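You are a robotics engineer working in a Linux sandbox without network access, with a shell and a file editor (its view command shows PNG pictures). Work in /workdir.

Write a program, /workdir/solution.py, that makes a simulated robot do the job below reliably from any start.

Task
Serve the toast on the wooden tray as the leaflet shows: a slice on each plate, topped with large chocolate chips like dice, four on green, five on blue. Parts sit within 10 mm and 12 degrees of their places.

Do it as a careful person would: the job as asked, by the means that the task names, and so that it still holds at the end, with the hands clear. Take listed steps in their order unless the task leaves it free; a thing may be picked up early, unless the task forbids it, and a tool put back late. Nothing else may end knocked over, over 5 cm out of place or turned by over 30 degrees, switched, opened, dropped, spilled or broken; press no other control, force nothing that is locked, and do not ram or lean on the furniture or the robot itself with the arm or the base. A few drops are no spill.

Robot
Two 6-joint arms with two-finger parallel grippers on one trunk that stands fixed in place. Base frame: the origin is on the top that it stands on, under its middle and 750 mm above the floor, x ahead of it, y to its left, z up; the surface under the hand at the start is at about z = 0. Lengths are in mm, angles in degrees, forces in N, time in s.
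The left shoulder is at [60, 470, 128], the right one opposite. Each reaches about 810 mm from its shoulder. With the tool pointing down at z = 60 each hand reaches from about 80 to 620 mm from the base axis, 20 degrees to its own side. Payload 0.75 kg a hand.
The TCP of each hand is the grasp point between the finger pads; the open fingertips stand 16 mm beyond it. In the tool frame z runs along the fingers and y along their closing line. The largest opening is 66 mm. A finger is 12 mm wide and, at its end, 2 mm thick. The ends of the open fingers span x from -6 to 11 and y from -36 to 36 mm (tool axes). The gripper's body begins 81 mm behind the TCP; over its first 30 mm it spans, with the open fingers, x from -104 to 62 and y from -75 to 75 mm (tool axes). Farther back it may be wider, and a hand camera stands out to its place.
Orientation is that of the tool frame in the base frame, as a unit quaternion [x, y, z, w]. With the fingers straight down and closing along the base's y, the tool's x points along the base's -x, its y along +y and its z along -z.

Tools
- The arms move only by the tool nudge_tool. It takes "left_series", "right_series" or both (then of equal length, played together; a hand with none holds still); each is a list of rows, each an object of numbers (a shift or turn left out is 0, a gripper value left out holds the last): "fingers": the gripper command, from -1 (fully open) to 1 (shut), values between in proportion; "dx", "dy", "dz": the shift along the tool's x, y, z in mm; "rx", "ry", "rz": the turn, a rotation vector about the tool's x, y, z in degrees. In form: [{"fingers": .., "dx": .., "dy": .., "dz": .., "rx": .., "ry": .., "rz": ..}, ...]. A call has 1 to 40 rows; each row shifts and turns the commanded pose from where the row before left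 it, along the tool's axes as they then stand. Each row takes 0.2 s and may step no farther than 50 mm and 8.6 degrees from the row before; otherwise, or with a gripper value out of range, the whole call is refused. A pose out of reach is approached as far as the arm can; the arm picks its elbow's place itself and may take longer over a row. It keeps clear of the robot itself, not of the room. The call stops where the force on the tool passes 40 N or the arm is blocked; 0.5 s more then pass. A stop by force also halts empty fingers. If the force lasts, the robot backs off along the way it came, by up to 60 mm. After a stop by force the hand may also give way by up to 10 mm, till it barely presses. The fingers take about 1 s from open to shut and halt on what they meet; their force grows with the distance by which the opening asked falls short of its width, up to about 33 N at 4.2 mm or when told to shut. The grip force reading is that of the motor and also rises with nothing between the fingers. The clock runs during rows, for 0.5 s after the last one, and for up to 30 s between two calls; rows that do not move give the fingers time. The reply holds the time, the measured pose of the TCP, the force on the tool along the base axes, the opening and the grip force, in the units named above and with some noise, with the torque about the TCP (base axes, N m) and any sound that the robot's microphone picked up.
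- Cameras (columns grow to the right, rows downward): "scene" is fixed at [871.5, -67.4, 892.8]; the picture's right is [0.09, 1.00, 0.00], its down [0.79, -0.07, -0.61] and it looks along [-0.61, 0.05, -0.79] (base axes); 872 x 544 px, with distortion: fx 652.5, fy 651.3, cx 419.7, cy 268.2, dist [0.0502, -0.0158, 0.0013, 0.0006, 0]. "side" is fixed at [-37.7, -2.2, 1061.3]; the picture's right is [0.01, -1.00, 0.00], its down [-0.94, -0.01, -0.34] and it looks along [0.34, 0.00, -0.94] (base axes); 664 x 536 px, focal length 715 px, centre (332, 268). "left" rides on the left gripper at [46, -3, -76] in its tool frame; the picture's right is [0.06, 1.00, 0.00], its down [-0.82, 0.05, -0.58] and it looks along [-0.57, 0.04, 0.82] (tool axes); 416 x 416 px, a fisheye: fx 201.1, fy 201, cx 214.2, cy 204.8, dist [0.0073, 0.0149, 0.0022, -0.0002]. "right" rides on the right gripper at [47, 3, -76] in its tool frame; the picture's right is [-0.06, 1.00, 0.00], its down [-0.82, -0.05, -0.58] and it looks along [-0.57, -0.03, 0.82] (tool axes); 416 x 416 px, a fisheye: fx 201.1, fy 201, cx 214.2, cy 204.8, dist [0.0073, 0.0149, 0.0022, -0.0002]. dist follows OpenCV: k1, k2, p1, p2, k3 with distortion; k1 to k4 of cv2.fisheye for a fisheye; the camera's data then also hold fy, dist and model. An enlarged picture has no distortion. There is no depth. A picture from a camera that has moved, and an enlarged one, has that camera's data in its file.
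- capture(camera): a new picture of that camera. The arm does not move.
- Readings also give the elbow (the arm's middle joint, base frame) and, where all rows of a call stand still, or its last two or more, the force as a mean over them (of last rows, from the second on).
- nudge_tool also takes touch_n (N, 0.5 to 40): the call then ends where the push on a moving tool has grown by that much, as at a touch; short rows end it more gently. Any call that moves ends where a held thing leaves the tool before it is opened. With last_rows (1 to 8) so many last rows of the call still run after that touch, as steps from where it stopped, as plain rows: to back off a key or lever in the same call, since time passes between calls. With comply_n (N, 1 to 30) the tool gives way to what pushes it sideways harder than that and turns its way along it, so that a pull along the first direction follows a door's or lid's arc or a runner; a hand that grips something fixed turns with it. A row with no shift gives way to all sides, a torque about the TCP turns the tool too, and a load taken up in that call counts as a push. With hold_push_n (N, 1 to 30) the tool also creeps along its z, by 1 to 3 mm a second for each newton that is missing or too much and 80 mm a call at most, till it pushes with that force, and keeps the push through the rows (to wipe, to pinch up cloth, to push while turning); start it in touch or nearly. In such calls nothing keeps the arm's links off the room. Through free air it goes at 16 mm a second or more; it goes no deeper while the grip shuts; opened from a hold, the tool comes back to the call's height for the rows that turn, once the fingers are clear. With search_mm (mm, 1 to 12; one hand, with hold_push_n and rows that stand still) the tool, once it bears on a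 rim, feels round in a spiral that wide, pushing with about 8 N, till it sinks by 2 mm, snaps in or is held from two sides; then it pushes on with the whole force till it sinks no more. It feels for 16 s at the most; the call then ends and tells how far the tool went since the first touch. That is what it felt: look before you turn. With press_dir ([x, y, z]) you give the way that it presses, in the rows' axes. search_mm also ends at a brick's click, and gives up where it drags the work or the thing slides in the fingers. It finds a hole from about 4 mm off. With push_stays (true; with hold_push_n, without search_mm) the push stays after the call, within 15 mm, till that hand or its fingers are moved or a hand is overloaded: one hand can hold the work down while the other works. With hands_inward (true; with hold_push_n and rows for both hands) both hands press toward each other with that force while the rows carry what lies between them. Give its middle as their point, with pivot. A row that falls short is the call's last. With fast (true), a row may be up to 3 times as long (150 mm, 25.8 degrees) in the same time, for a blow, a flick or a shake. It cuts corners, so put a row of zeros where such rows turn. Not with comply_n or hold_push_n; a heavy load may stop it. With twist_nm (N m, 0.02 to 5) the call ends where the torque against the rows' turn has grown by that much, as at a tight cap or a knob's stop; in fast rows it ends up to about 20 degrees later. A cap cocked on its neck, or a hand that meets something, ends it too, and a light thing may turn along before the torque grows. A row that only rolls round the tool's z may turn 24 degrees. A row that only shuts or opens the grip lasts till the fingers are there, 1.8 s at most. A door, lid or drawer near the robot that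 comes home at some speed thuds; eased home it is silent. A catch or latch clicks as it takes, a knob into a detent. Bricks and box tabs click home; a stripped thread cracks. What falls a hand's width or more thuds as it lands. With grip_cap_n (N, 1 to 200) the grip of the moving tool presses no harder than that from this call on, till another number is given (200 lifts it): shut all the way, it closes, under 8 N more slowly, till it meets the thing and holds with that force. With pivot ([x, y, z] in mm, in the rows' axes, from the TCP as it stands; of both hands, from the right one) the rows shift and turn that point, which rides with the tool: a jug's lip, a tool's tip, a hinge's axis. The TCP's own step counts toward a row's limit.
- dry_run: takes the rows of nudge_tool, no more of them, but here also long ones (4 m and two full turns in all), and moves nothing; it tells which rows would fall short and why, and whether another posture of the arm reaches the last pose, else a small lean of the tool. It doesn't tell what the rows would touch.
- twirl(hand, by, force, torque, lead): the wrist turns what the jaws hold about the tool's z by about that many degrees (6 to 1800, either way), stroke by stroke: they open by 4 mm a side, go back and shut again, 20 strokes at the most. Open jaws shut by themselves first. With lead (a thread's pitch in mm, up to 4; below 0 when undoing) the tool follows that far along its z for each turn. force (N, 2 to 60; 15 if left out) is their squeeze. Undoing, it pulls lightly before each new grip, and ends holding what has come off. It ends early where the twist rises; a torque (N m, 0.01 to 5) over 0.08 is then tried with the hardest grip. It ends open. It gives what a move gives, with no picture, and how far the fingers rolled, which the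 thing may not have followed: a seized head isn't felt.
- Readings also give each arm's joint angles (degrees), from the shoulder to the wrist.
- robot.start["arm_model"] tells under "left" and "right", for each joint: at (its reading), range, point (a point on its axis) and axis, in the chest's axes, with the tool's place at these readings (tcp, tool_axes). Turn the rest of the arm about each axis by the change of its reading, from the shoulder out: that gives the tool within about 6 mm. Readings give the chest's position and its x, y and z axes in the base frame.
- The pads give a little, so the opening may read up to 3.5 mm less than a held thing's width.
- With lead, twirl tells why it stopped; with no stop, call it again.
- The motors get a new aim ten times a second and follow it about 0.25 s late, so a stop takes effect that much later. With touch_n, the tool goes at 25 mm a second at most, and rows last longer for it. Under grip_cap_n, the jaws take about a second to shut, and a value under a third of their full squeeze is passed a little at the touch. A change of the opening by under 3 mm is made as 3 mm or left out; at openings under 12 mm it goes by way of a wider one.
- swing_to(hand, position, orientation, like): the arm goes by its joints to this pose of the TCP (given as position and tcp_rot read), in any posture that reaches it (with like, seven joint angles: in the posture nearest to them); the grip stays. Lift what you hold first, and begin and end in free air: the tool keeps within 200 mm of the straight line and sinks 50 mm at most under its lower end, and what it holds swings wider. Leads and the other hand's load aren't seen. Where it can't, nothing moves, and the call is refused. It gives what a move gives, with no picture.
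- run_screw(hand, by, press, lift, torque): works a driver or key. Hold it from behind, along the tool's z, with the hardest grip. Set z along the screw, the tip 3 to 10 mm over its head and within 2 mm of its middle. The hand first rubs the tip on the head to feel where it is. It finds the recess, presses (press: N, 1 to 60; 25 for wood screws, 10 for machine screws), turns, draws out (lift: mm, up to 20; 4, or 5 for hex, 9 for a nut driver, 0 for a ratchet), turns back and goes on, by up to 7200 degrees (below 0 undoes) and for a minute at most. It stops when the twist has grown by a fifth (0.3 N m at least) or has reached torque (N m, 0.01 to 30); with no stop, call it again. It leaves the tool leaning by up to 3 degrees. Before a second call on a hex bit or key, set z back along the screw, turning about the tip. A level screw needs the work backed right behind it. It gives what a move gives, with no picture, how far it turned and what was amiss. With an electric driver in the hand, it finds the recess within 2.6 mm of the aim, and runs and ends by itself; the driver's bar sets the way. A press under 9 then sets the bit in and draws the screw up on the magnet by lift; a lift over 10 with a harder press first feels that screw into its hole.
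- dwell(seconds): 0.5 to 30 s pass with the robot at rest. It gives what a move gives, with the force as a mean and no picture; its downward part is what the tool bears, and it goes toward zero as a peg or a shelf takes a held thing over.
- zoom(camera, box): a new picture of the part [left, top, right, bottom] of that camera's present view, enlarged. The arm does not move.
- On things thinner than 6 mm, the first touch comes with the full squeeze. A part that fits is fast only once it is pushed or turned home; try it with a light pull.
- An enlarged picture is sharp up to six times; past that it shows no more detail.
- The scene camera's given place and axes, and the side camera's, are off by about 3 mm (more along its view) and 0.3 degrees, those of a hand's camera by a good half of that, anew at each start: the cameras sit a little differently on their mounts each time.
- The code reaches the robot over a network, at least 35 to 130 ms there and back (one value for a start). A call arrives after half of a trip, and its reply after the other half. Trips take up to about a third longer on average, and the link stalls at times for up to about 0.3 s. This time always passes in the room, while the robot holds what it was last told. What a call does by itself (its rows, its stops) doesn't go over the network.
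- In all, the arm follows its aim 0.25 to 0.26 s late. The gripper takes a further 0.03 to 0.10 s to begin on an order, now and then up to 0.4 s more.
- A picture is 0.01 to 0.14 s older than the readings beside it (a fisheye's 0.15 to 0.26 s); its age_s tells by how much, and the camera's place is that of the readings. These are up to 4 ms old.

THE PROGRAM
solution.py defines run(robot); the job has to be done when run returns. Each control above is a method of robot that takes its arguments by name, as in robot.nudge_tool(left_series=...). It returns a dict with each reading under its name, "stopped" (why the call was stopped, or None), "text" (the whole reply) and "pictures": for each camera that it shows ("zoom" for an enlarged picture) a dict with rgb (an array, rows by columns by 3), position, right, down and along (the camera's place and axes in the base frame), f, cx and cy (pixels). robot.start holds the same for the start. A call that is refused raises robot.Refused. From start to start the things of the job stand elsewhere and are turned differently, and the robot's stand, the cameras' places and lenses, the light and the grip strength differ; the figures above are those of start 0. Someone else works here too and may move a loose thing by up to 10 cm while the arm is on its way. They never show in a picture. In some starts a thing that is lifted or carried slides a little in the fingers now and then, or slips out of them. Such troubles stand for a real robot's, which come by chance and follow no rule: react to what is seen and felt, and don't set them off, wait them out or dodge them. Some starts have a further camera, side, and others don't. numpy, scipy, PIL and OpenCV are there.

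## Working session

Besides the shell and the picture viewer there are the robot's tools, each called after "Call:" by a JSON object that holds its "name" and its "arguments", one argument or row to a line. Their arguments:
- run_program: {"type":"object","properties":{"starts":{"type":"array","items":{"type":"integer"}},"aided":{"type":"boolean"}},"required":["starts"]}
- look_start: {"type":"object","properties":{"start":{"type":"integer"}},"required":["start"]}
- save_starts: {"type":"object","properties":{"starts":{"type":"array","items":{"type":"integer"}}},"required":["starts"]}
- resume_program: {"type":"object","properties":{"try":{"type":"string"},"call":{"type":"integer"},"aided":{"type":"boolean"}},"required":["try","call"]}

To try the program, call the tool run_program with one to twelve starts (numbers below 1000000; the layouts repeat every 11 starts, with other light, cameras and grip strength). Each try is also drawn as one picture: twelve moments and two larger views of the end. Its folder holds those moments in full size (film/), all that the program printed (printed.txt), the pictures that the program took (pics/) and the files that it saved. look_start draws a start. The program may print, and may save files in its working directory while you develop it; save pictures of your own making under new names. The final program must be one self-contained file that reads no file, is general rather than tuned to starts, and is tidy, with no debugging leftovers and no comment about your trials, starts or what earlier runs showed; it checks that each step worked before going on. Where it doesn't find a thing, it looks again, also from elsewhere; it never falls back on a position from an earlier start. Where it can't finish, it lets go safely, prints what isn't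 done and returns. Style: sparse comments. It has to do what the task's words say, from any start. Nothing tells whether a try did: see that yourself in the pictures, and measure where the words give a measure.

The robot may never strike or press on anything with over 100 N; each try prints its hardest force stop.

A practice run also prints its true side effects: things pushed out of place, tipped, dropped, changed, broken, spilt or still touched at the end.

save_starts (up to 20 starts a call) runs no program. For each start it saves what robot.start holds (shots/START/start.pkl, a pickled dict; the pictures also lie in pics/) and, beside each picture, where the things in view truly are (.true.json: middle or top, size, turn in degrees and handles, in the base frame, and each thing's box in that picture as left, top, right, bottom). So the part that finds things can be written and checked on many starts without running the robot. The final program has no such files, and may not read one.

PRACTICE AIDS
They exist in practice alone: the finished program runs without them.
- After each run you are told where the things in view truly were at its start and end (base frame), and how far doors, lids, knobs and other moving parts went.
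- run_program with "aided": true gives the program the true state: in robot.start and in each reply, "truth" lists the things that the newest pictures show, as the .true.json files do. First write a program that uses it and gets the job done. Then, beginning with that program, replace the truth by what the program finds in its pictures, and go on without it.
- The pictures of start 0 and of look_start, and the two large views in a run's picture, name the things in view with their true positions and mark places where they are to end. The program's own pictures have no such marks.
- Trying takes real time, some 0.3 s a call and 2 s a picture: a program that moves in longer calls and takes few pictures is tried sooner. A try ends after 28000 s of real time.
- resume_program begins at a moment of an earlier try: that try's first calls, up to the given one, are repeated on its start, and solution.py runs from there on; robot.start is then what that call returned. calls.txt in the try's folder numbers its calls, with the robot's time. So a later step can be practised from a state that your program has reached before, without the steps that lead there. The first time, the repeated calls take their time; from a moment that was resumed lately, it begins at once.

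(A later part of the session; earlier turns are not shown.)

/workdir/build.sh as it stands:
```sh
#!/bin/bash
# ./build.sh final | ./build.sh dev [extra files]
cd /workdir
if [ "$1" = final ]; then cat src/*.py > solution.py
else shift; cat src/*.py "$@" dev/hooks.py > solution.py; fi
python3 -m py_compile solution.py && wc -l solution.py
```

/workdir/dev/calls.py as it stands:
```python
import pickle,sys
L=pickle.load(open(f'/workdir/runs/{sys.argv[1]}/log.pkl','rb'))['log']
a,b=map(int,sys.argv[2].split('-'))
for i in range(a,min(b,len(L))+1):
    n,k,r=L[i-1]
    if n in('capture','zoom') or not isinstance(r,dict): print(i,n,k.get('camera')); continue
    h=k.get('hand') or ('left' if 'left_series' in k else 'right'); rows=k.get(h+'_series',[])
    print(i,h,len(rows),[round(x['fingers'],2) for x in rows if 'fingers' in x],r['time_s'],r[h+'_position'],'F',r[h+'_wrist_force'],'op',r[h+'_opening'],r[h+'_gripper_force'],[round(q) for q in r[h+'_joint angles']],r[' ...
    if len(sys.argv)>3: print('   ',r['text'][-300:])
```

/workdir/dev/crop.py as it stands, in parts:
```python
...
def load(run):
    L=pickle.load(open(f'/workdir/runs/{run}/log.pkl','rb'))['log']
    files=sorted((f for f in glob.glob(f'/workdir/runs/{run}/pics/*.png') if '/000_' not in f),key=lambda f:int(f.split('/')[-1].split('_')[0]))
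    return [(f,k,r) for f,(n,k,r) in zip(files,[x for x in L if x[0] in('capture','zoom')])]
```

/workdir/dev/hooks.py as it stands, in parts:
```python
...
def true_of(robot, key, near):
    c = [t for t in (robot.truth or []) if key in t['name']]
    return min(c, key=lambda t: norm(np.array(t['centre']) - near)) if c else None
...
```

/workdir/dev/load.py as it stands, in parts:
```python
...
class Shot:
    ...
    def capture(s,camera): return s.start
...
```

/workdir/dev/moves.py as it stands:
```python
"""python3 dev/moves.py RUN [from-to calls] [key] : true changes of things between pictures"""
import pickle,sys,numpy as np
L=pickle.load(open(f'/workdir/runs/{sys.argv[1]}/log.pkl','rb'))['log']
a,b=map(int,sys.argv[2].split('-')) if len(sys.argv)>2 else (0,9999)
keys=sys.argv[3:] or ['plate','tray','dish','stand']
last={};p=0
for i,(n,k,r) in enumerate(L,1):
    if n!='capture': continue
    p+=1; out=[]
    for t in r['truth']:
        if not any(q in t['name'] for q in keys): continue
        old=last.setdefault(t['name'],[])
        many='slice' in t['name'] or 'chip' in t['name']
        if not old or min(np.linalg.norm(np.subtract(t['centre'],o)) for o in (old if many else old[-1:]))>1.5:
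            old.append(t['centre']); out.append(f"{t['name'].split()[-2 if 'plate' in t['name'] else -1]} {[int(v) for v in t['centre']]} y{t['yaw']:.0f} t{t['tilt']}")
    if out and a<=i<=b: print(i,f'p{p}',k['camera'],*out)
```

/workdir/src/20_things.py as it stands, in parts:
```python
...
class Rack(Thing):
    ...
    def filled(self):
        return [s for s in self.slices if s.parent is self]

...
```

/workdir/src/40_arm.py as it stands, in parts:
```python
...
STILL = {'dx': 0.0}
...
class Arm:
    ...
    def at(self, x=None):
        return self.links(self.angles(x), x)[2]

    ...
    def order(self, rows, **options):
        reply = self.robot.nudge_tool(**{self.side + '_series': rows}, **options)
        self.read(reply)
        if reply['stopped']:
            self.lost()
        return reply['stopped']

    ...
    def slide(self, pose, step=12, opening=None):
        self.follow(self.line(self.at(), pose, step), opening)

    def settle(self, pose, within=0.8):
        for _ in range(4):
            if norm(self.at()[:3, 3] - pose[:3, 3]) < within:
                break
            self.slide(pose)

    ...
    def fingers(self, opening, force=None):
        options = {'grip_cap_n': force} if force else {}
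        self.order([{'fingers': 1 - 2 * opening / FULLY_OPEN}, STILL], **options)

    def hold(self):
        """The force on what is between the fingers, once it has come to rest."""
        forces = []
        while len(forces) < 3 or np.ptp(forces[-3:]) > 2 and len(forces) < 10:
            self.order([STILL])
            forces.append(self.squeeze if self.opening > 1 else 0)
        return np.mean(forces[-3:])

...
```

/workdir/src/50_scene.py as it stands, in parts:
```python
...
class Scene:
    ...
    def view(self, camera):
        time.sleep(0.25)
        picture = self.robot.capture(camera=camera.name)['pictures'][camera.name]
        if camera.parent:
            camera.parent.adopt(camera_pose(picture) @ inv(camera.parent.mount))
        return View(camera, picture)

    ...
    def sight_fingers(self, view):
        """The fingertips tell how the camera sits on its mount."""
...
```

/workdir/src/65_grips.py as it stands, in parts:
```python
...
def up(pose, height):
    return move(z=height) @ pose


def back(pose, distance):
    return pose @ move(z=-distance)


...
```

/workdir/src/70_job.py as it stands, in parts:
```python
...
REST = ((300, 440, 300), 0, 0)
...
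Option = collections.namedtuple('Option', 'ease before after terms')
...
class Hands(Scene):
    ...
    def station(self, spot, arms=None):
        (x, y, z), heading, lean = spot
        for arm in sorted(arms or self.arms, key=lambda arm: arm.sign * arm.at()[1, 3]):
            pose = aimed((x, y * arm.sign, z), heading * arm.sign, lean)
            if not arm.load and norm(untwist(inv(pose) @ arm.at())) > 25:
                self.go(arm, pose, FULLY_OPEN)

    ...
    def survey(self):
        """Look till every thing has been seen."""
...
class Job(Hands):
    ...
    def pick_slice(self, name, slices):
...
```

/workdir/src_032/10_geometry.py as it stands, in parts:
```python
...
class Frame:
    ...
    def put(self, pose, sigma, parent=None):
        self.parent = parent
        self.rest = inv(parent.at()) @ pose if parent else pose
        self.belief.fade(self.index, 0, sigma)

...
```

View /workdir/runs/036_start40/film.png

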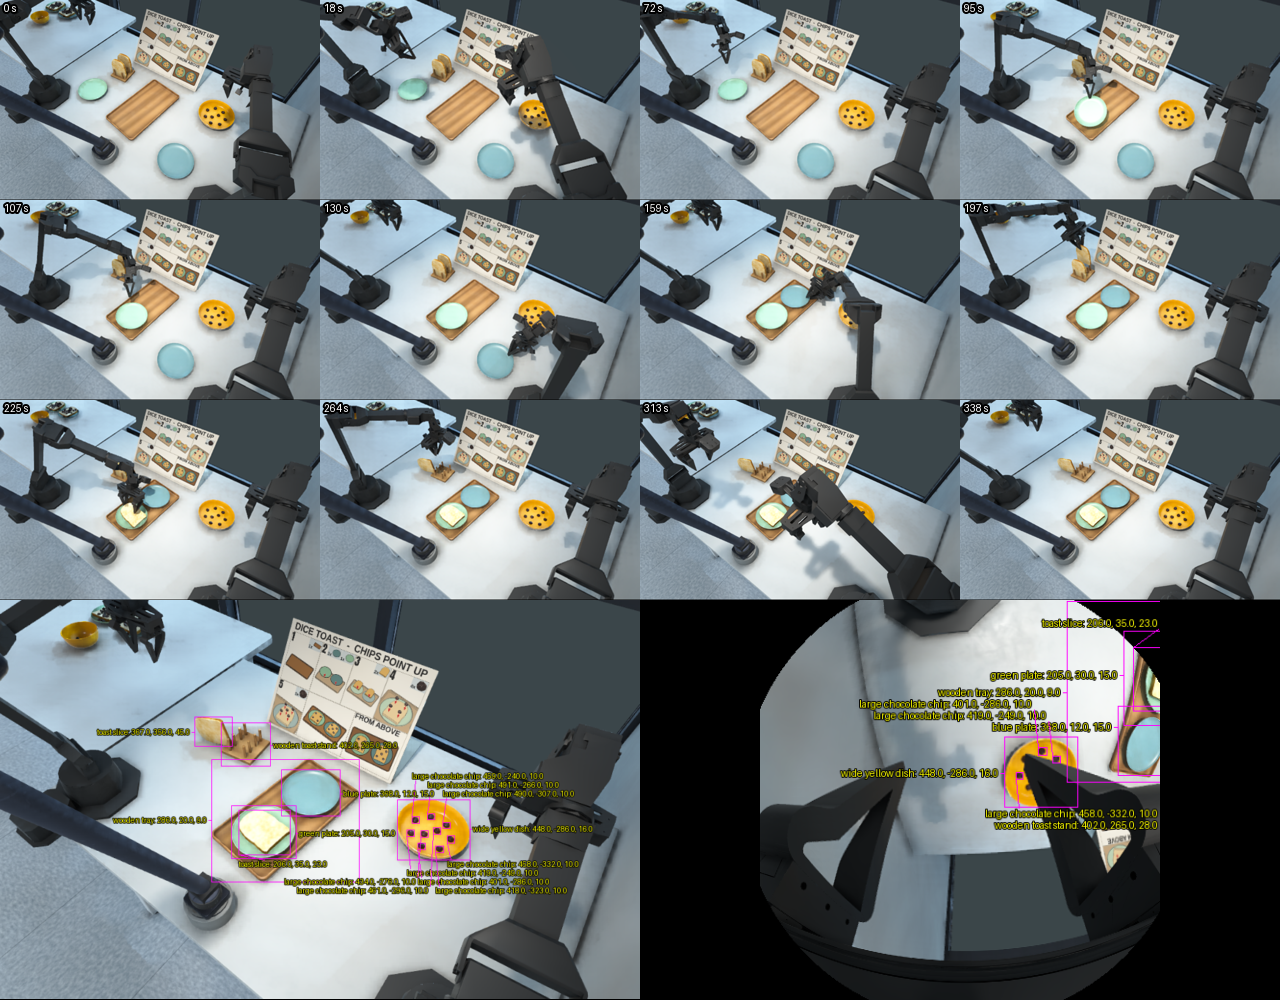

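```bash
cd /workdir; python3 dev/calls.py 036_start40 88-104 | cut -c1-130;  python3 dev/calls.py 036_start40 116-136 | cut -c1-130; python3 dev/moves.py 036_start40 88-179 slice; cat dev/replay.py; cat > dev/toastgrips.py <<'E'
import pickle,glob,sys,numpy as np
for f in sorted(sum((glob.glob(f'/workdir/runs/{p}*/log.pkl') for p in sys.argv[1:]),[])):
    L=pickle.load(open(f,'rb'))['log']; out=[]; on=None; mx=0
    for n,k,r in L:
        if n!='nudge_tool' or not isinstance(r,dict): continue
        h='left' if 'left_series' in k else 'right'; rows=k[h+'_series']; mx=max(mx,r[h+'_gripper_force'])
        if 'fingers' in rows[0]:
            o=33*(1-rows[0]['fingers']); on=h if 8<o<12 else None
            if on: out.append(f'| {o:.1f}:')
        if on==h: out.append(('^' if len(rows)>2 else '')+f"{r[h+'_opening']}/{r[h+'_gripper_force']}")
        if on==h and len(rows)>2: on=None
    print(f.split('/')[-2][:3],f.split('/')[-2][9:],round(mx),*out)
E
python3 dev/toastgrips.py 029 032 035 036
```

```text
88 left 29 [0.09] 185.4 [424.1, 303.5, 182.1] F [-4.0, 1.1, -0.8] op 30.0 0.0 [17, 5, 0, 95, 16, 76, 111] 
89 capture left
90 left 5 [] 187.5 [426.2, 292.3, 151.7] F [0.1, -0.6, 1.6] op 30.0 0.0 [18, 7, 0, 98, 17, 71, 111] 
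91 left 2 [] 188.4 [426.1, 289.8, 145.3] F [0.3, -0.1, 1.1] op 30.0 0.1 [18, 7, 0, 98, 17, 70, 112] 
92 capture left
93 left 4 [] 190.3 [427.4, 283.4, 121.4] F [0.7, 0.0, 1.9] op 30.0 0.0 [19, 9, 0, 100, 18, 66, 111] 
94 left 2 [] 191.2 [427.0, 281.9, 114.5] F [0.6, -0.4, 2.5] op 30.0 0.1 [20, 10, 0, 101, 18, 64, 111] 
95 left 2 [0.65] 192.4 [426.9, 281.5, 114.2] F [-0.1, -0.1, 1.9] op 11.8 1.2 [20, 10, 0, 101, 18, 64, 111] 
96 left 1 [] 193.1 [426.9, 281.5, 114.2] F [0.7, 0.2, 2.0] op 11.8 1.0 [20, 10, 0, 101, 18, 64, 111] 
97 left 1 [] 193.9 [426.9, 281.5, 114.2] F [-0.5, 0.4, 2.0] op 11.8 1.6 [20, 10, 0, 101, 18, 64, 111] 
98 left 1 [] 194.6 [426.9, 281.5, 114.2] F [1.3, 0.0, 1.4] op 11.8 1.1 [20, 10, 0, 101, 18, 64, 111] 
99 left 11 [] 197.3 [426.4, 281.0, 172.9] F [1.4, -0.2, -3.3] op 11.8 1.5 [20, 7, 0, 93, 17, 75, 113] 
100 left 40 [] 206.7 [227.9, 48.6, 223.2] F [-1.0, 3.1, -0.3] op 11.8 1.5 [51, 4, 0, 98, 49, 65, 25] 
101 left 10 [] 209.2 [225.7, 43.1, 136.6] F [0.3, -0.3, 1.9] op 11.8 2.1 [51, 11, 0, 108, 58, 55, 9] 
102 capture left
103 capture scene
104 capture side
116 left 20 [0.09] 245.3 [377.8, 260.5, 185.7] F [-2.8, 0.9, -1.5] op 29.6 0.0 [32, 5, 0, 92, 2, 84, -50] 
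117 capture left
118 left 5 [] 247.5 [376.8, 260.6, 153.8] F [-0.1, -0.6, 1.6] op 29.6 0.1 [32, 6, 0, 96, 2, 79, -50] 
119 left 2 [] 248.4 [375.8, 261.0, 145.9] F [-0.1, 0.5, 1.4] op 29.6 0.0 [32, 6, 0, 98, 2, 77, -50] 
120 capture left
121 left 4 [] 250.4 [376.4, 261.5, 121.3] F [0.7, -0.4, 1.0] op 29.6 0.1 [32, 8, 0, 101, 2, 73, -50] 
122 left 2 [] 251.4 [375.9, 261.6, 115.3] F [-0.3, -0.2, 1.7] op 29.6 0.1 [32, 8, 0, 102, 2, 72, -50] 
123 left 2 [0.65] 253.5 [375.7, 261.3, 114.9] F [-0.7, 0.2, 1.1] op 14.8 0.0 [32, 8, 0, 102, 2, 72, -50] 
124 left 1 [] 255.2 [375.6, 261.1, 114.9] F [0.0, -0.3, 1.9] op 12.2 1.6 [32, 8, 0, 102, 2, 72, -50] 
125 left 1 [] 256.4 [375.4, 261.7, 113.7] F [-0.2, 0.1, 1.2] op 11.8 1.1 [32, 8, 0, 102, 2, 72, -50] 
126 left 1 [] 257.1 [375.4, 261.7, 113.7] F [0.7, 0.8, 1.4] op 11.8 0.9 [32, 8, 0, 102, 2, 72, -50] 
127 left 11 [] 259.9 [376.1, 262.4, 172.9] F [-0.1, 0.0, -2.4] op 11.4 0.1 [32, 6, 0, 94, 2, 83, -51] 
128 left 1 [] 260.6 [375.9, 262.1, 172.9] F [0.7, -0.5, -1.8] op 11.4 0.0 [32, 6, 0, 94, 2, 83, -51] 
129 left 1 [] 261.4 [375.9, 262.1, 172.9] F [0.3, -1.3, -2.1] op 11.4 0.1 [32, 6, 0, 94, 2, 83, -51] 
130 left 1 [] 262.1 [375.9, 262.1, 172.9] F [1.1, -0.4, -1.7] op 11.4 0.0 [32, 6, 0, 94, 2, 83, -51] 
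131 left 1 [] 262.9 [375.9, 262.1, 172.9] F [0.6, 0.4, -3.0] op 11.4 0.1 [32, 6, 0, 94, 2, 83, -51] 
132 left 1 [] 263.6 [375.9, 262.1, 173.0] F [0.4, -0.9, -1.8] op 11.4 0.1 [32, 6, 0, 94, 2, 83, -51] 
133 left 1 [] 264.3 [375.9, 262.1, 173.0] F [0.1, -0.4, -2.4] op 11.4 0.2 [32, 6, 0, 94, 2, 83, -51] 
134 left 2 [0.23] 265.5 [375.8, 261.8, 173.1] F [1.1, 0.0, -1.5] op 25.5 0.0 [32, 6, 0, 94, 2, 83, -51] 
135 right 1 [] 266.2 [301.5, -442.1, 297.9] F [0.8, 0.0, -0.6] op 65.7 0.1 [6, -19, 0, 96, 1, 105, 6] 
136 right 1 [] 266.9 [301.5, -442.1, 297.9] F [0.8, 0.0, 0.3] op 65.7 0.0 [6, -19, 0, 96, 1, 105, 6] 
102 p30 left slice [205, 9, 98] y174 t135
114 p33 left slice [206, 35, 23] y175 t180
140 p36 scene slice [367, 356, 45] y97 t90
"""python3 dev/replay.py RUN [x-file] : re-run the program on a run's recorded replies"""
exec(open('/workdir/dev/load.py').read())
class Replay:
    replay=True
    class Refused(Exception): pass
    def __init__(s,d):
        L=pickle.load(open(f'{d}/log.pkl','rb')); s.start=L['start']; s.log=L['log']; s.i=0
        s.files=sorted((f for f in glob.glob(f'{d}/pics/*.png') if '/000_' not in f),key=lambda f:int(f.split('/')[-1].split('_')[0])); k=0
        for name,kw,r in s.log:
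            if isinstance(r,dict) and r['pictures']: r['file']=s.files[k] if k<len(s.files) else None; k+=1; r['pic']=k
    def __getattr__(s,name):
        def call(**kw):
            pic=name in('capture','zoom')
            if pic:
                while s.i<len(s.log) and s.log[s.i][0] not in('capture','zoom'):
                    if isinstance(s.log[s.i][2],dict):
                        for a in JOB[0].arms: a.read(s.log[s.i][2])
                    s.i+=1
            if s.i>=len(s.log): raise SystemExit('log ends')
            n,k,r=s.log[s.i]
            if not pic and n in('capture','zoom'): return dict(s.lastmove,stopped=None)
            s.i+=1
            if isinstance(r,tuple): raise s.Refused(*r)
            if pic:
                if k['camera']!=kw['camera']: raise SystemExit(f'diverged at {s.i}')
                r=dict(r,pictures={c:dict(p,rgb=cv2.imread(r['file'])[...,::-1]) for c,p in r['pictures'].items()})
            else: s.lastmove=r
            return r
        return call
JOB=[]; IMS={}
_i=Scene.__init__
def _init(s,r): JOB.append(s); _i(s,r)
Scene.__init__=_init
_v=Scene.view; _last=[]
def flush(s):
    for n,v in _last:
        if not WANT or n in WANT: im=overlay(s,v); cv2.putText(im,str(n),(4,16),0,.55,(255,255,0),2); IMS[n]=im
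    _last.clear()
def _view(s,c):
    v=_v(s,c); _last.append((s.robot.n,v)); return v
Scene.view=_view
_s=Arm.send
def _send(a,*p,**k): flush(JOB[0]); return _s(a,*p,**k)
Arm.send=_send
def parse(a): return [n for p in a.split(',') for n in (range(int(p.split('-')[0]),int(p.split('-')[-1])+1))]
if __name__=='__main__':
    WANT=parse(sys.argv[2])
    for f in sys.argv[3:]+['/workdir/dev/hooks.py']: exec(compile(open(f).read(),f,'exec'))
    try: run(Replay('/workdir/runs/'+sys.argv[1]))
    except SystemExit as e: print(e)
    flush(JOB[0]); ims=[cv2.resize(i,(416,260),interpolation=cv2.INTER_AREA) if i.shape[1]>416 and any(j.shape[1]==416 for j in IMS.values()) and len(IMS)>4 else i for i in IMS.values()]
    if ims: sheet(ims,4 if max(i.shape[1] for i in ims)==416 else 2)
029 12 26 | 11.4: 11.9/0.9 11.2/1.2 11.6/1.8 11.6/1.9 ^11.6/1.2 | 11.4: 10.6/4.5 11.9/1.2 11.9/1.5 11.9/0.9 ^11.9/1.1
029 20 34 | 11.4: 10.2/5.5 11.6/1.4 11.6/1.8 11.6/1.7 ^11.6/1.7 | 11.4: 11.6/2.0 11.6/2.2 11.6/1.4 11.6/1.5 ^11.6/1.4
029 21 34 | 11.4: 10.3/5.2 11.8/1.5 11.8/0.5 11.8/1.4 ^11.8/1.2 | 11.4: 11.5/1.8 11.5/1.3 11.5/1.9 11.5/1.4 ^11.5/2.3
029 22 34
029 23 34 | 11.4: 11.5/1.7 11.5/1.4 11.5/1.9 11.5/2.2 ^11.5/1.8 | 11.4: 11.5/1.4 11.5/1.4 11.5/1.1 11.5/1.8 ^11.5/1.4
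029 24 33 | 11.4: 11.7/2.5 11.7/2.1 11.7/2.1 11.7/1.9 ^11.7/1.8 | 11.4: 11.7/1.6 11.7/2.1 11.7/2.1 11.7/1.8 ^11.7/2.4
029 25 26 | 11.4: 11.8/2.1 11.8/1.1 11.8/1.4 11.8/1.4 ^11.8/2.2 | 11.4: 11.2/8.2 11.8/1.5 11.5/1.9 11.5/2.2 ^11.5/1.8
029 26 34 | 11.4: 11.6/1.7 11.6/1.7 11.6/2.2 11.6/1.7 ^11.6/1.6 | 11.4: 10.2/5.5 11.6/1.5 11.6/0.9 11.6/1.6 ^11.6/2.0
029 27 26 | 11.4: 11.5/1.2 11.5/1.9 11.5/1.7 11.5/0.8 ^11.5/1.6 | 11.4: 11.5/1.5 11.5/1.2 11.5/1.3 11.5/1.5 ^11.5/1.2
029 28 29 | 11.4: 11.6/1.4 11.6/2.1 11.6/1.4 11.6/2.0 ^11.6/2.3 | 11.4: 11.6/2.0 11.6/1.8 11.6/1.4 11.6/1.7 ^11.6/0.9
029 29 24 | 11.4: 12.1/0.0 11.3/7.9 11.3/0.1 11.3/0.1 11.3/0.1 | 11.4: 11.3/0.1 11.3/0.0 11.3/0.0 11.3/0.1 | 11.1: 11.3/0.0 11.3/0.0 11.3/0.0 11.3/0.0 | 10.7: 10.5/0.1 10.5/0.0 10.5/0.0 10.5/0.2 | 10.2: 10.5/0.1 10.5/0.1 10.5/0.1 10.5/0.0 | 9.6: 9.8/1.7 9.8/1.0 9.8/2.1 9.8/1.8 ^9.8/1.8 | 11.4: 11.7/1.6 11.7/1.7 11.7/2.2 11.7/1.8 ^11.7/0.9
029 30 34 | 11.4: 11.5/1.4 11.5/1.5 11.5/1.3 11.5/1.5 ^11.5/1.7 | 11.4: 11.5/1.7 11.5/2.0 11.5/1.9 11.5/1.4 ^11.5/1.7
032 0 34 | 11.4: 10.4/5.5 11.6/1.4 11.6/1.8 11.6/1.7 ^11.6/2.1 | 11.4: 11.6/2.3 11.6/1.4 11.6/1.9 11.6/1.4 ^11.6/1.2
032 21 34 | 11.4: 11.5/1.4 11.5/2.2 11.5/1.7 11.5/2.0 ^11.5/1.9 | 11.4: 11.5/2.3 11.5/1.9 11.5/2.1 11.5/1.2 ^11.5/2.1
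032 22 33 | 11.4: 11.4/1.5 11.4/2.2 11.4/1.5 11.4/1.5 ^11.4/1.6 | 11.4: 10.3/5.5 11.8/1.4 11.8/1.9 11.8/1.6 ^11.8/1.3
032 24 34 | 11.4: 11.7/2.1 11.7/1.6 11.7/2.2 11.7/2.3 ^11.7/1.8 | 11.4: 11.7/2.3 11.7/1.7 11.7/2.6 11.7/1.9 ^11.4/1.7
032 31 34 | 11.4: 11.6/2.0 11.6/2.2 11.6/1.8 11.6/1.9 ^11.6/1.9 | 11.4: 11.6/1.7 11.6/1.8 11.6/1.8 11.6/1.2 ^11.6/1.9
032 32 32 | 11.4: 11.5/1.8 11.5/1.9 11.5/1.8 11.5/1.7 ^11.5/1.5 | 11.4: 10.2/5.0 11.7/1.9 11.7/1.5 11.7/1.3 ^11.7/1.1
032 33 34 | 11.4: 11.5/1.9 11.5/1.8 11.5/2.2 11.5/2.1 ^11.5/1.9 | 11.4: 11.5/1.5 11.5/1.5 11.5/1.5 11.5/2.1 ^11.5/2.0
032 34 27 | 11.4: 11.8/1.6 11.8/1.9 11.8/2.1 11.8/1.6 ^11.8/1.6 | 11.4: 11.8/1.5 11.8/1.4 11.8/1.4 11.8/2.0 ^11.8/1.9
035 35 32 | 11.4: 11.5/2.1 11.5/2.0 11.5/1.7 11.5/1.6 ^11.5/1.4 | 11.4: 11.5/1.2 11.7/0.6 11.7/1.1 11.7/1.6 ^11.7/1.8
035 37 26 | 11.4: 11.4/8.6 11.1/0.4 11.7/1.5 11.7/1.4 ^11.7/0.9 | 11.4: 12.0/1.7 12.0/0.9 12.0/1.0 12.0/1.2 ^12.0/1.8
035 38 25 | 11.4: 11.5/1.0 11.5/1.7 11.5/1.6 11.5/1.6 ^11.5/1.4 | 11.4: 10.7/6.4 13.9/0.0 11.7/1.0 11.7/1.3 ^11.7/1.1
036 39 33
036 40 21 | 11.4: 11.8/1.2 11.8/1.0 11.8/1.6 11.8/1.1 ^11.8/1.5 | 11.4: 14.8/0.0 12.2/1.6 11.8/1.1 11.8/0.9 ^11.4/0.1
036 41 34 | 11.4: 11.4/1.6 11.4/1.4 11.4/1.5 11.4/1.5 ^11.4/1.6 | 11.4: 11.4/1.7 11.4/2.0 11.4/1.7 11.4/1.3 ^11.4/2.1
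036 42 27 | 11.4: 11.6/8.4 11.9/1.5 11.9/1.9 11.9/1.2 ^11.9/1.2 | 11.4: 11.6/1.1 11.6/1.9 11.6/1.0 11.6/1.6 ^11.6/1.9
```

```bash
cd /workdir; for r in runs/01[6-9]_* runs/02[0-2]_*; do echo "== $r $(wc -c < $r/printed.txt)"; done; ls dev; head -c 2600 runs/021_*/printed.txt | cut -c1-220 | head -60
```

```text
== runs/016_start1 192
== runs/016_start5 27
== runs/016_start8 192
== runs/017_start0 604
== runs/017_start1 599
== runs/017_start5 585
== runs/017_start8 580
== runs/018_start1 790
== runs/018_start5 789
== runs/018_start8 790
== runs/019_start0 2206
== runs/019_start2 1421
== runs/019_start3 1470
== runs/019_start4 1364
== runs/019_start5 1520
== runs/019_start8 2489
== runs/020_start0 1605
== runs/021_start0 318
== runs/021_start2 634
== runs/021_start8 802
== runs/022_start0 1109
== runs/022_start8 1182
an1.py
an2.py
an3.py
an4.py
armfit.py
armfit2.py
base.py
bias.py
calls.py
chipdata.py
chips_032_start0.pkl
chips_032_start21.pkl
chips_032_start24.pkl
chips_032_start31.pkl
chips_032_start33.pkl
chips_032_start34.pkl
chipset.py
chk0.py
cmds005.pkl
col.py
crop.py
ed.py
exam.py
fit005.pkl
fr.py
hooks.py
jumps.py
kin.py
load.py
m1.py
m2.py
mock.py
moves.py
plates.py
replay.py
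shape.py
slips.py
t1.py
t2.py
t3.py
t4.py
t5.py
talk.py
toastgrips.py
vis.py
wd.py
x1.py
x2.py
x3.py
x4.py
x5.py
x6.py
x7.py
x8.py
xarm.py
xchip.py
xchips.py
xdrop.py
xplate.py
xtopple.py
xzoom.py
==> runs/021_start0/printed.txt <==
trick
14.0/0.1 0.8:11.6/1.7 11.6/2.1 11.6/2.1 11.6/1.6
13.6/0.0 1.4:11.0/0.1 11.0/0.1 11.0/0.0 11.0/0.1

cap
30.0 1.8:11.6/1.7 11.6/1.8 11.6/1.6 11.6/1.8
29.6 1.9:10.6/8.0 11.6/2.3 11.6/2.4 11.6/2.3
29.6 1.8:11.4/2.3 11.4/2.2 11.4/2.8 11.4/2.0
30.4 1.8:10.6/4.6 14.0/0.1 10.4/0.2 10.6/0.0

calls 77 pics 14 time 127.6

==> runs/021_start2/printed.txt <==
trickcap
14.0/0.1 1.3:12.0/0.1 12.0/0.0 12.0/0.0 12.0/0.1
14.0/0.0 1.3:10.4/0.4 10.4/0.3 10.4/1.0 10.4/0.4
14.4/0.0 1.3:11.2/0.0 11.2/0.1 11.2/0.0 11.2/0.0

trick
14.0/0.0 0.8:11.6/1.4 11.6/2.3 11.6/1.4 11.6/1.8
14.4/0.0 0.8:11.8/1.1 11.8/1.3 11.8/0.7 11.8/1.2
13.8/0.0 1.2:11.4/1.8 11.4/2.3 11.4/1.7 11.4/1.8
14.4/0.1 0.8:11.6/0.5 11.6/1.0 11.6/0.6 11.6/1.3
13.6/0.0 1.0:10.2/5.7 11.6/1.8 11.6/1.5 11.6/1.2
13.6/0.0 1.2:11.6/0.1 11.6/0.1 11.6/0.1 11.6/0.0
13.6/0.0 1.3:11.6/0.1 11.6/0.0 11.6/0.1 11.6/0.0
13.6/0.1 1.3:11.6/0.1 11.6/0.2 11.6/0.1 11.6/0.1
13.6/0.1 1.3:11.4/0.1 11.4/0.1 11.4/0.1 11.4/0.0

calls 137 pics 14 time 178.9

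==> runs/021_start8/printed.txt <==
trick
14.0/0.2 1.3:11.5/1.4 11.5/1.9 11.5/1.7 11.5/1.6
14.3/0.1 1.4:11.9/1.2 11.9/0.4 11.9/0.9 11.9/0.9
13.6/0.0 1.3:11.5/0.9 11.5/1.8 11.5/1.8 11.5/1.5
13.6/0.0 1.3:11.5/1.6 11.5/0.9 11.5/1.7 11.5/0.9
13.6/0.1 1.4:10.1/4.9 11.5/0.9 11.5/1.1 11.5/1.0
13.6/0.2 1.3:11.5/1.7 11.5/1.4 11.5/1.1 11.5/1.7
13.6/0.0 1.3:11.5/1.7 11.5/1.2 11.5/0.9 11.5/1.1
13.6/0.1 1.6:14.3/0.2 11.5/1.3 11.5/1.2 11.5/1.5
13.6/0.1 1.3:10.1/5.2 11.5/1.2 11.5/1.4 11.5/1.5
13.6/0.0 1.3:11.5/0.0 11.5/0.1 11.5/0.1 11.5/0.1

cap1
29.7 1.8:11.2/1.1 11.2/2.3 11.2/1.4 11.2/1.4
30.4 1.8:11.5/1.3 11.5/1.0 11.5/1.6 11.5/1.3
29.7 1.8:11.2/1.9 11.2/2.4 11.2/1.9 11.2/2.1
30.4 1.8:11.5/1.4 11.5/1.7 11.5/1.0 11.5/0.8
29.7 1.9:11.2/2.4 11.2/2.1 11.2/2.3 11.2/1.8
30.4 1.9:8.0/24.2 11.5/0.1 11.5/0.0 11.5/0.1

calls 153 pics 14 time 202.1
```

```bash
cd /workdir; cat runs/022_*/printed.txt; tail -n 75 runs/022_start0/solution.py | head -32; head -20 runs/017_start0/printed.txt runs/018_start1/printed.txt
```

```text
30.0 29.8 29.8 29.6 | 1.0:10.4/6.0 10.0/7.5 11.6/1.8 11.6/2.1
29.6 | 1.1:10.4/5.6 11.6/1.5 11.6/1.2 11.6/1.5
29.6 | 1.0:10.4/5.7 11.6/2.3 11.6/1.1 11.6/1.8
29.6 | 1.4:12.8/2.5 10.0/8.1 11.6/1.7 11.6/1.4
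29.6 | 1.0:10.4/5.1 10.0/7.6 11.6/1.8 11.6/1.8
29.6 | 1.0:10.4/5.7 11.6/1.2 11.6/1.7 11.6/1.6
29.6 | 1.2:10.4/6.2 10.4/3.4 11.6/2.2 11.6/1.7
29.6 | 1.2:10.4/6.5 11.6/2.0 11.6/1.5 11.6/1.6
29.6 | 1.0:10.4/6.2 11.6/1.3 11.6/1.8 11.6/2.1
29.4 | 1.1:10.4/6.2 10.0/7.9 11.4/2.2 11.4/1.7

30.0 30.0 30.0 30.0 29.8 29.8 29.6 | 1.0:10.4/5.5 11.6/2.0 11.6/2.1 11.6/1.4
29.6 | 1.2:10.4/5.4 10.0/8.1 11.6/1.6 11.6/1.6
29.4 | 1.0:10.2/7.1 11.4/2.3 11.4/2.0 11.4/1.9
29.2 30.0 30.0 30.0 29.8 29.8 29.8 29.8 29.8 29.8 29.8 29.8 | 1.1:10.4/5.2 11.8/1.0 11.8/1.1 11.8/0.9
29.8 29.8 29.6 | 1.0:11.4/2.4 11.4/2.4 11.4/1.9 11.4/1.7
29.4 | 1.0:10.4/6.3 10.0/8.0 9.8/9.5 10.2/9.1
29.8 29.8 29.8 29.8 29.6 | 1.0:10.4/6.6 10.0/8.3 11.6/1.8 11.6/2.1
29.6 | 1.0:10.4/6.1 10.0/8.3 11.6/2.3 11.6/1.5
29.4 | 1.8:10.8/10.8 10.0/8.7 9.8/8.0 9.8/8.3
29.8 29.8 29.6 | 1.0:10.4/6.8 10.0/8.5 11.6/2.0 11.6/1.4

calls 167 pics 14 time 310.7
30.1 30.1 30.1 30.1 30.1 30.1 30.1 30.1 29.4 | 1.0:10.1/4.6 9.4/8.2 11.2/1.9 11.2/2.4
29.0 29.0 29.0 29.0 29.4 | 1.0:10.1/6.3 11.5/2.0 11.5/1.7 11.5/1.8
29.4 | 1.4:13.3/1.5 9.4/7.9 12.2/2.2 11.5/1.6
29.4 | 1.2:10.1/5.8 11.5/1.3 11.5/1.4 11.5/1.1
29.4 | 1.0:10.1/5.4 9.4/8.1 11.2/1.7 11.2/2.0
29.0 29.0 29.0 29.0 29.0 29.7 29.7 29.7 29.7 29.7 29.7 29.7 | 1.0:10.1/6.1 11.5/0.9 11.5/1.5 11.5/1.1
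29.4 | 1.4:13.3/1.4 9.4/7.6 10.1/7.7 11.2/1.4
29.4 | 1.6:9.8/6.8 11.5/1.9 11.5/1.8 11.5/1.3
29.4 | 1.0:10.1/5.8 11.2/1.4 11.2/1.7 11.2/1.7
29.4 | 1.0:9.8/6.3 11.2/1.5 11.2/2.0 11.2/1.7

30.1 30.1 30.1 29.4 | 1.0:11.2/2.5 11.2/2.6 11.2/2.1 11.2/2.3
29.0 29.0 29.0 29.7 29.7 29.7 29.0 29.7 29.7 29.7 29.7 29.0 | 1.1:10.1/5.0 10.8/2.5 10.8/2.3 10.8/2.5
29.0 30.1 30.1 30.1 29.7 29.7 29.7 29.4 | 2.4:10.1/8.3 11.2/1.6 11.2/2.0 11.2/2.2
29.4 | 1.0:10.1/6.0 9.8/8.0 11.2/2.2 11.2/1.8
29.4 | 1.0:10.1/6.8 11.5/1.5 11.5/1.8 11.5/2.1
29.4 | 1.0:10.1/5.5 9.8/7.3 11.2/2.0 11.2/1.4
29.4 | 1.8:11.5/1.8 11.5/1.4 11.5/1.9 11.5/2.4
29.4 | 1.9:11.5/1.6 11.5/1.7 11.5/1.6 11.5/2.1
29.4 | 1.0:10.1/5.6 9.8/7.6 11.2/2.1 11.2/2.2
29.4 | 1.9:10.1/9.8 11.2/2.4 11.2/2.3 11.2/1.7

calls 181 pics 14 time 339.0
    Job(robot).serve()


def run(robot):
    job = Job(robot)
    for arm in job.arms:
        job.sight_fingers(job.view(arm.camera))
    job.survey()
    job.station(REST)
    job.slice_places = lambda arm, *a: [Option(1, arm.at(), None, None)]
    def pinch(arm, *a):
        def send(rows, **k):
            t = arm.robot.t
            try: arm.send(rows, **k); bang = ''
            except Trouble: bang = '!'
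            return f"{arm.robot.t - t:.1f}:{arm.opening}/{arm.squeeze}" + bang
        for k in range(10):
            ops = []
            for j in range(12):
                arm.send([{'fingers': 1 - (45 + j) / 33, 'dx': 0.02}, {'fingers': 1 - 29.5 / 33, 'dx': -0.02}] + [{'dx': 0.0}] * 3)
                ops.append(arm.opening)
                if 0.35 < arm.opening % 1 < 0.65: break
            first = send([{'fingers': 1 - (10.65 + arm.opening % 1) / 33}], grip_cap_n=200)
            print(*ops, '|', first, *[send([{'dx': 0.0}] * n)[4:] for n in (1, 1, 10)])
            if arm.squeeze < 0.4: break
        arm.fingers(30, 200); arm.slide(back(arm.at(), 70))
        a[0].put(a[0].at(), np.zeros(6)); a[0].known = True
        raise Trouble
    job.pinch = pinch
    for _ in range(2):
        try: job.pick_slice('green')
        except Trouble as e: print(e)
==> runs/017_start0/printed.txt <==
3 1
2.2s 10.6/5.4 10.6/4.7 10.6/5.7 10.6/5.3 10.6/4.8
1.8s 10.6/5.0 10.6/4.3 10.6/4.4 10.6/5.1 10.6/5.0
2.0s 11.4/2.4 11.4/2.2 11.4/1.9 11.4/2.7 11.4/2.7
2.8s 7.6/18.2 7.6/18.1 7.6/17.8 7.6/18.1 7.6/18.0
1.8s 10.0/2.1 10.0/2.5 10.0/2.3 10.0/2.0 10.0/1.6
2.2s 6.2/23.7 6.2/23.8 6.2/23.4 6.2/23.6 6.2/23.3
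2.4s 8.0/4.5 8.0/4.2 8.0/5.1 8.0/4.6 8.0/3.8
2.9s 6.8/4.9 7.0/5.1 7.0/4.9 7.0/4.0 7.0/4.5
2.2s 7.6/2.5 7.6/2.4 7.6/1.9 7.6/2.2 7.6/2.5
3.1s 6.4/4.5 6.4/5.0 6.4/4.2 6.4/4.9 6.4/5.2
3.4s 6.4/4.8 6.4/3.9 6.4/4.4 6.4/3.7 6.4/4.3
3.0s 6.2/5.3 6.2/5.7 6.2/5.0 6.2/5.9 6.2/5.4

calls 111 pics 12 time 149.9

==> runs/018_start1/printed.txt <==
11.4
11.4/1.7 11.4/1.9 11.4/1.4 11.4/1.7 11.4/1.3 11.4/1.7 11.4/1.2
11.8/1.7 11.8/1.5 11.8/1.0 11.8/1.5 11.8/0.9 11.8/1.1 11.8/0.9
10.3/5.1 11.8/0.9 11.8/1.5 11.8/1.6 11.8/1.2 11.8/1.7 11.8/1.5
10.3/5.3 11.8/1.8 11.8/1.1 11.8/1.0 11.8/1.3 11.8/1.4 11.8/1.1
11.8/0.8 11.8/1.2 11.8/1.1 11.8/1.4 11.8/1.3 11.8/1.4 11.8/1.7
10.3/5.1 11.8/1.1 11.8/2.0 11.8/1.6 11.8/1.3 11.8/1.4 11.8/1.4
10.3/5.7 11.8/1.0 11.8/1.3 11.8/1.1 11.8/1.9 11.8/1.6 11.8/0.5
11.8/1.6 11.8/1.3 11.8/1.5 11.8/1.6 11.8/1.4 11.8/0.9 11.8/1.0
10.3/5.7 11.8/1.4 11.8/0.8 11.8/1.1 11.8/1.2 11.8/1.2 11.8/1.8
10.3/5.7 11.8/1.3 11.8/1.5 11.8/1.3 11.8/1.4 11.8/2.0 11.8/1.7
11.8/2.0 11.8/0.6 11.8/1.2 11.8/1.0 11.8/1.2 11.8/1.6 11.8/1.4
10.3/5.7 11.8/1.7 11.8/1.3 11.8/1.5 11.8/1.1 11.8/1.4 11.8/1.4

calls 42 pics 12 time 147.6
```

```bash
cd /workdir; cat > dev/xgrip.py <<'E'

def run(robot):
    job = Job(robot)
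    for arm in job.arms: job.sight_fingers(job.view(arm.camera))
    job.survey(); job.station(REST)
    job.slice_places = lambda arm, *a: [Option(1, arm.at(), None, None)]
    def lifts(arm, toast):
        P = arm.at()
        for ask in (11.4, 11.4, 11.6, 11.6, 11.7, 11.8, 11.9):
            arm.fingers(ask, 200); arm.hold(); f = (arm.hold() + arm.hold()) / 2; o = arm.opening
            try: arm.slide(up(arm.at(), 25), 8)
            except Trouble: pass
            robot.capture(camera=arm.side); t = true_of(robot, 'slice', toast.at()[:3, 3])
            print(ask, o, f'{f:.1f}N hand {(arm.at() - P)[:3, 3]}', t['centre'], t['tilt'], arm.squeeze)
            arm.slide(up(P, 1)); arm.fingers(30); arm.settle(P)
    def grips(arm, toast):
        for k in range(30):
            arm.fingers(11.15, 200); s = [(arm.opening, arm.squeeze)]
            for n in (1, 1, 5): arm.order([STILL] * n); s.append((arm.opening, arm.squeeze))
            f = arm.hold(); print(f'{min(s)[0]}/{max(x[1] for x in s)}>{f:.1f}', end=' ')
            arm.fingers(30)
            if f < 0.4: break
    todo = [lifts, grips]
    def pinch(arm, toast, *a):
        todo.pop(0)(arm, toast); arm.slide(back(arm.at(), 70))
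        toast.put(toast.at(), np.zeros(6)); toast.known = True
        raise Trouble
    job.pinch = pinch
    for _ in range(2):
        try: job.pick_slice('green', job.rack.filled())
        except Trouble as e: print(e)
E
./build.sh dev dev/xgrip.py; cat > /tmp/x.py <<'E'
_f=Scene.find
def find(s,t,views):
    r=_f(s,t,views)
    if t.handled: print('find',t.name,r,t.at()[:3,3])
    return r
Scene.find=find
_se=search
def search(t,*a):
    r=_se(t,*a)
    if t.handled: print('search',r[0][:3,3],round(r[1],2))
    return r
E
timeout 500 python3 dev/replay.py 036_start39 17-20 /tmp/x.py
```

```text
1980 solution.py
STOPPED 42 stopped in row 6 (left hand): the held thing left the tool; the commanded pose is now the measured one
green plate on the tray: stopped in row 6 (left hand): the held thing left the tool; the commanded pose is now the measured one; looking again
search [ 675. -145.    5.] 0.0
find green plate False [194.5  -9.4  -4.5]
search [ 675. -150.    5.] 0.0
find green plate False [194.5  -9.4  -4.5]
search [675.  65.   5.] 0.0
find green plate False [194.5  -9.4  -4.5]
search [ 675. -150.    5.] 0.0
find green plate False [194.5  -9.4  -4.5]
search [180. -30.   5.] 0.1
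find green plate False [194.5  -9.4  -4.5]
Stopped: not found: green plate
Not done: green plate on the tray, blue plate on the tray, slice on the green plate, slice on the blue plate, chip 1 on green, chip 2 on green, chip 3 on green, chip 4 on green, chip 1 on blue, chip 2 on blue, chip 3 on blue, chip 4 on blue, chip 5 on blue
calls 91 pics 36 time 175.7
```

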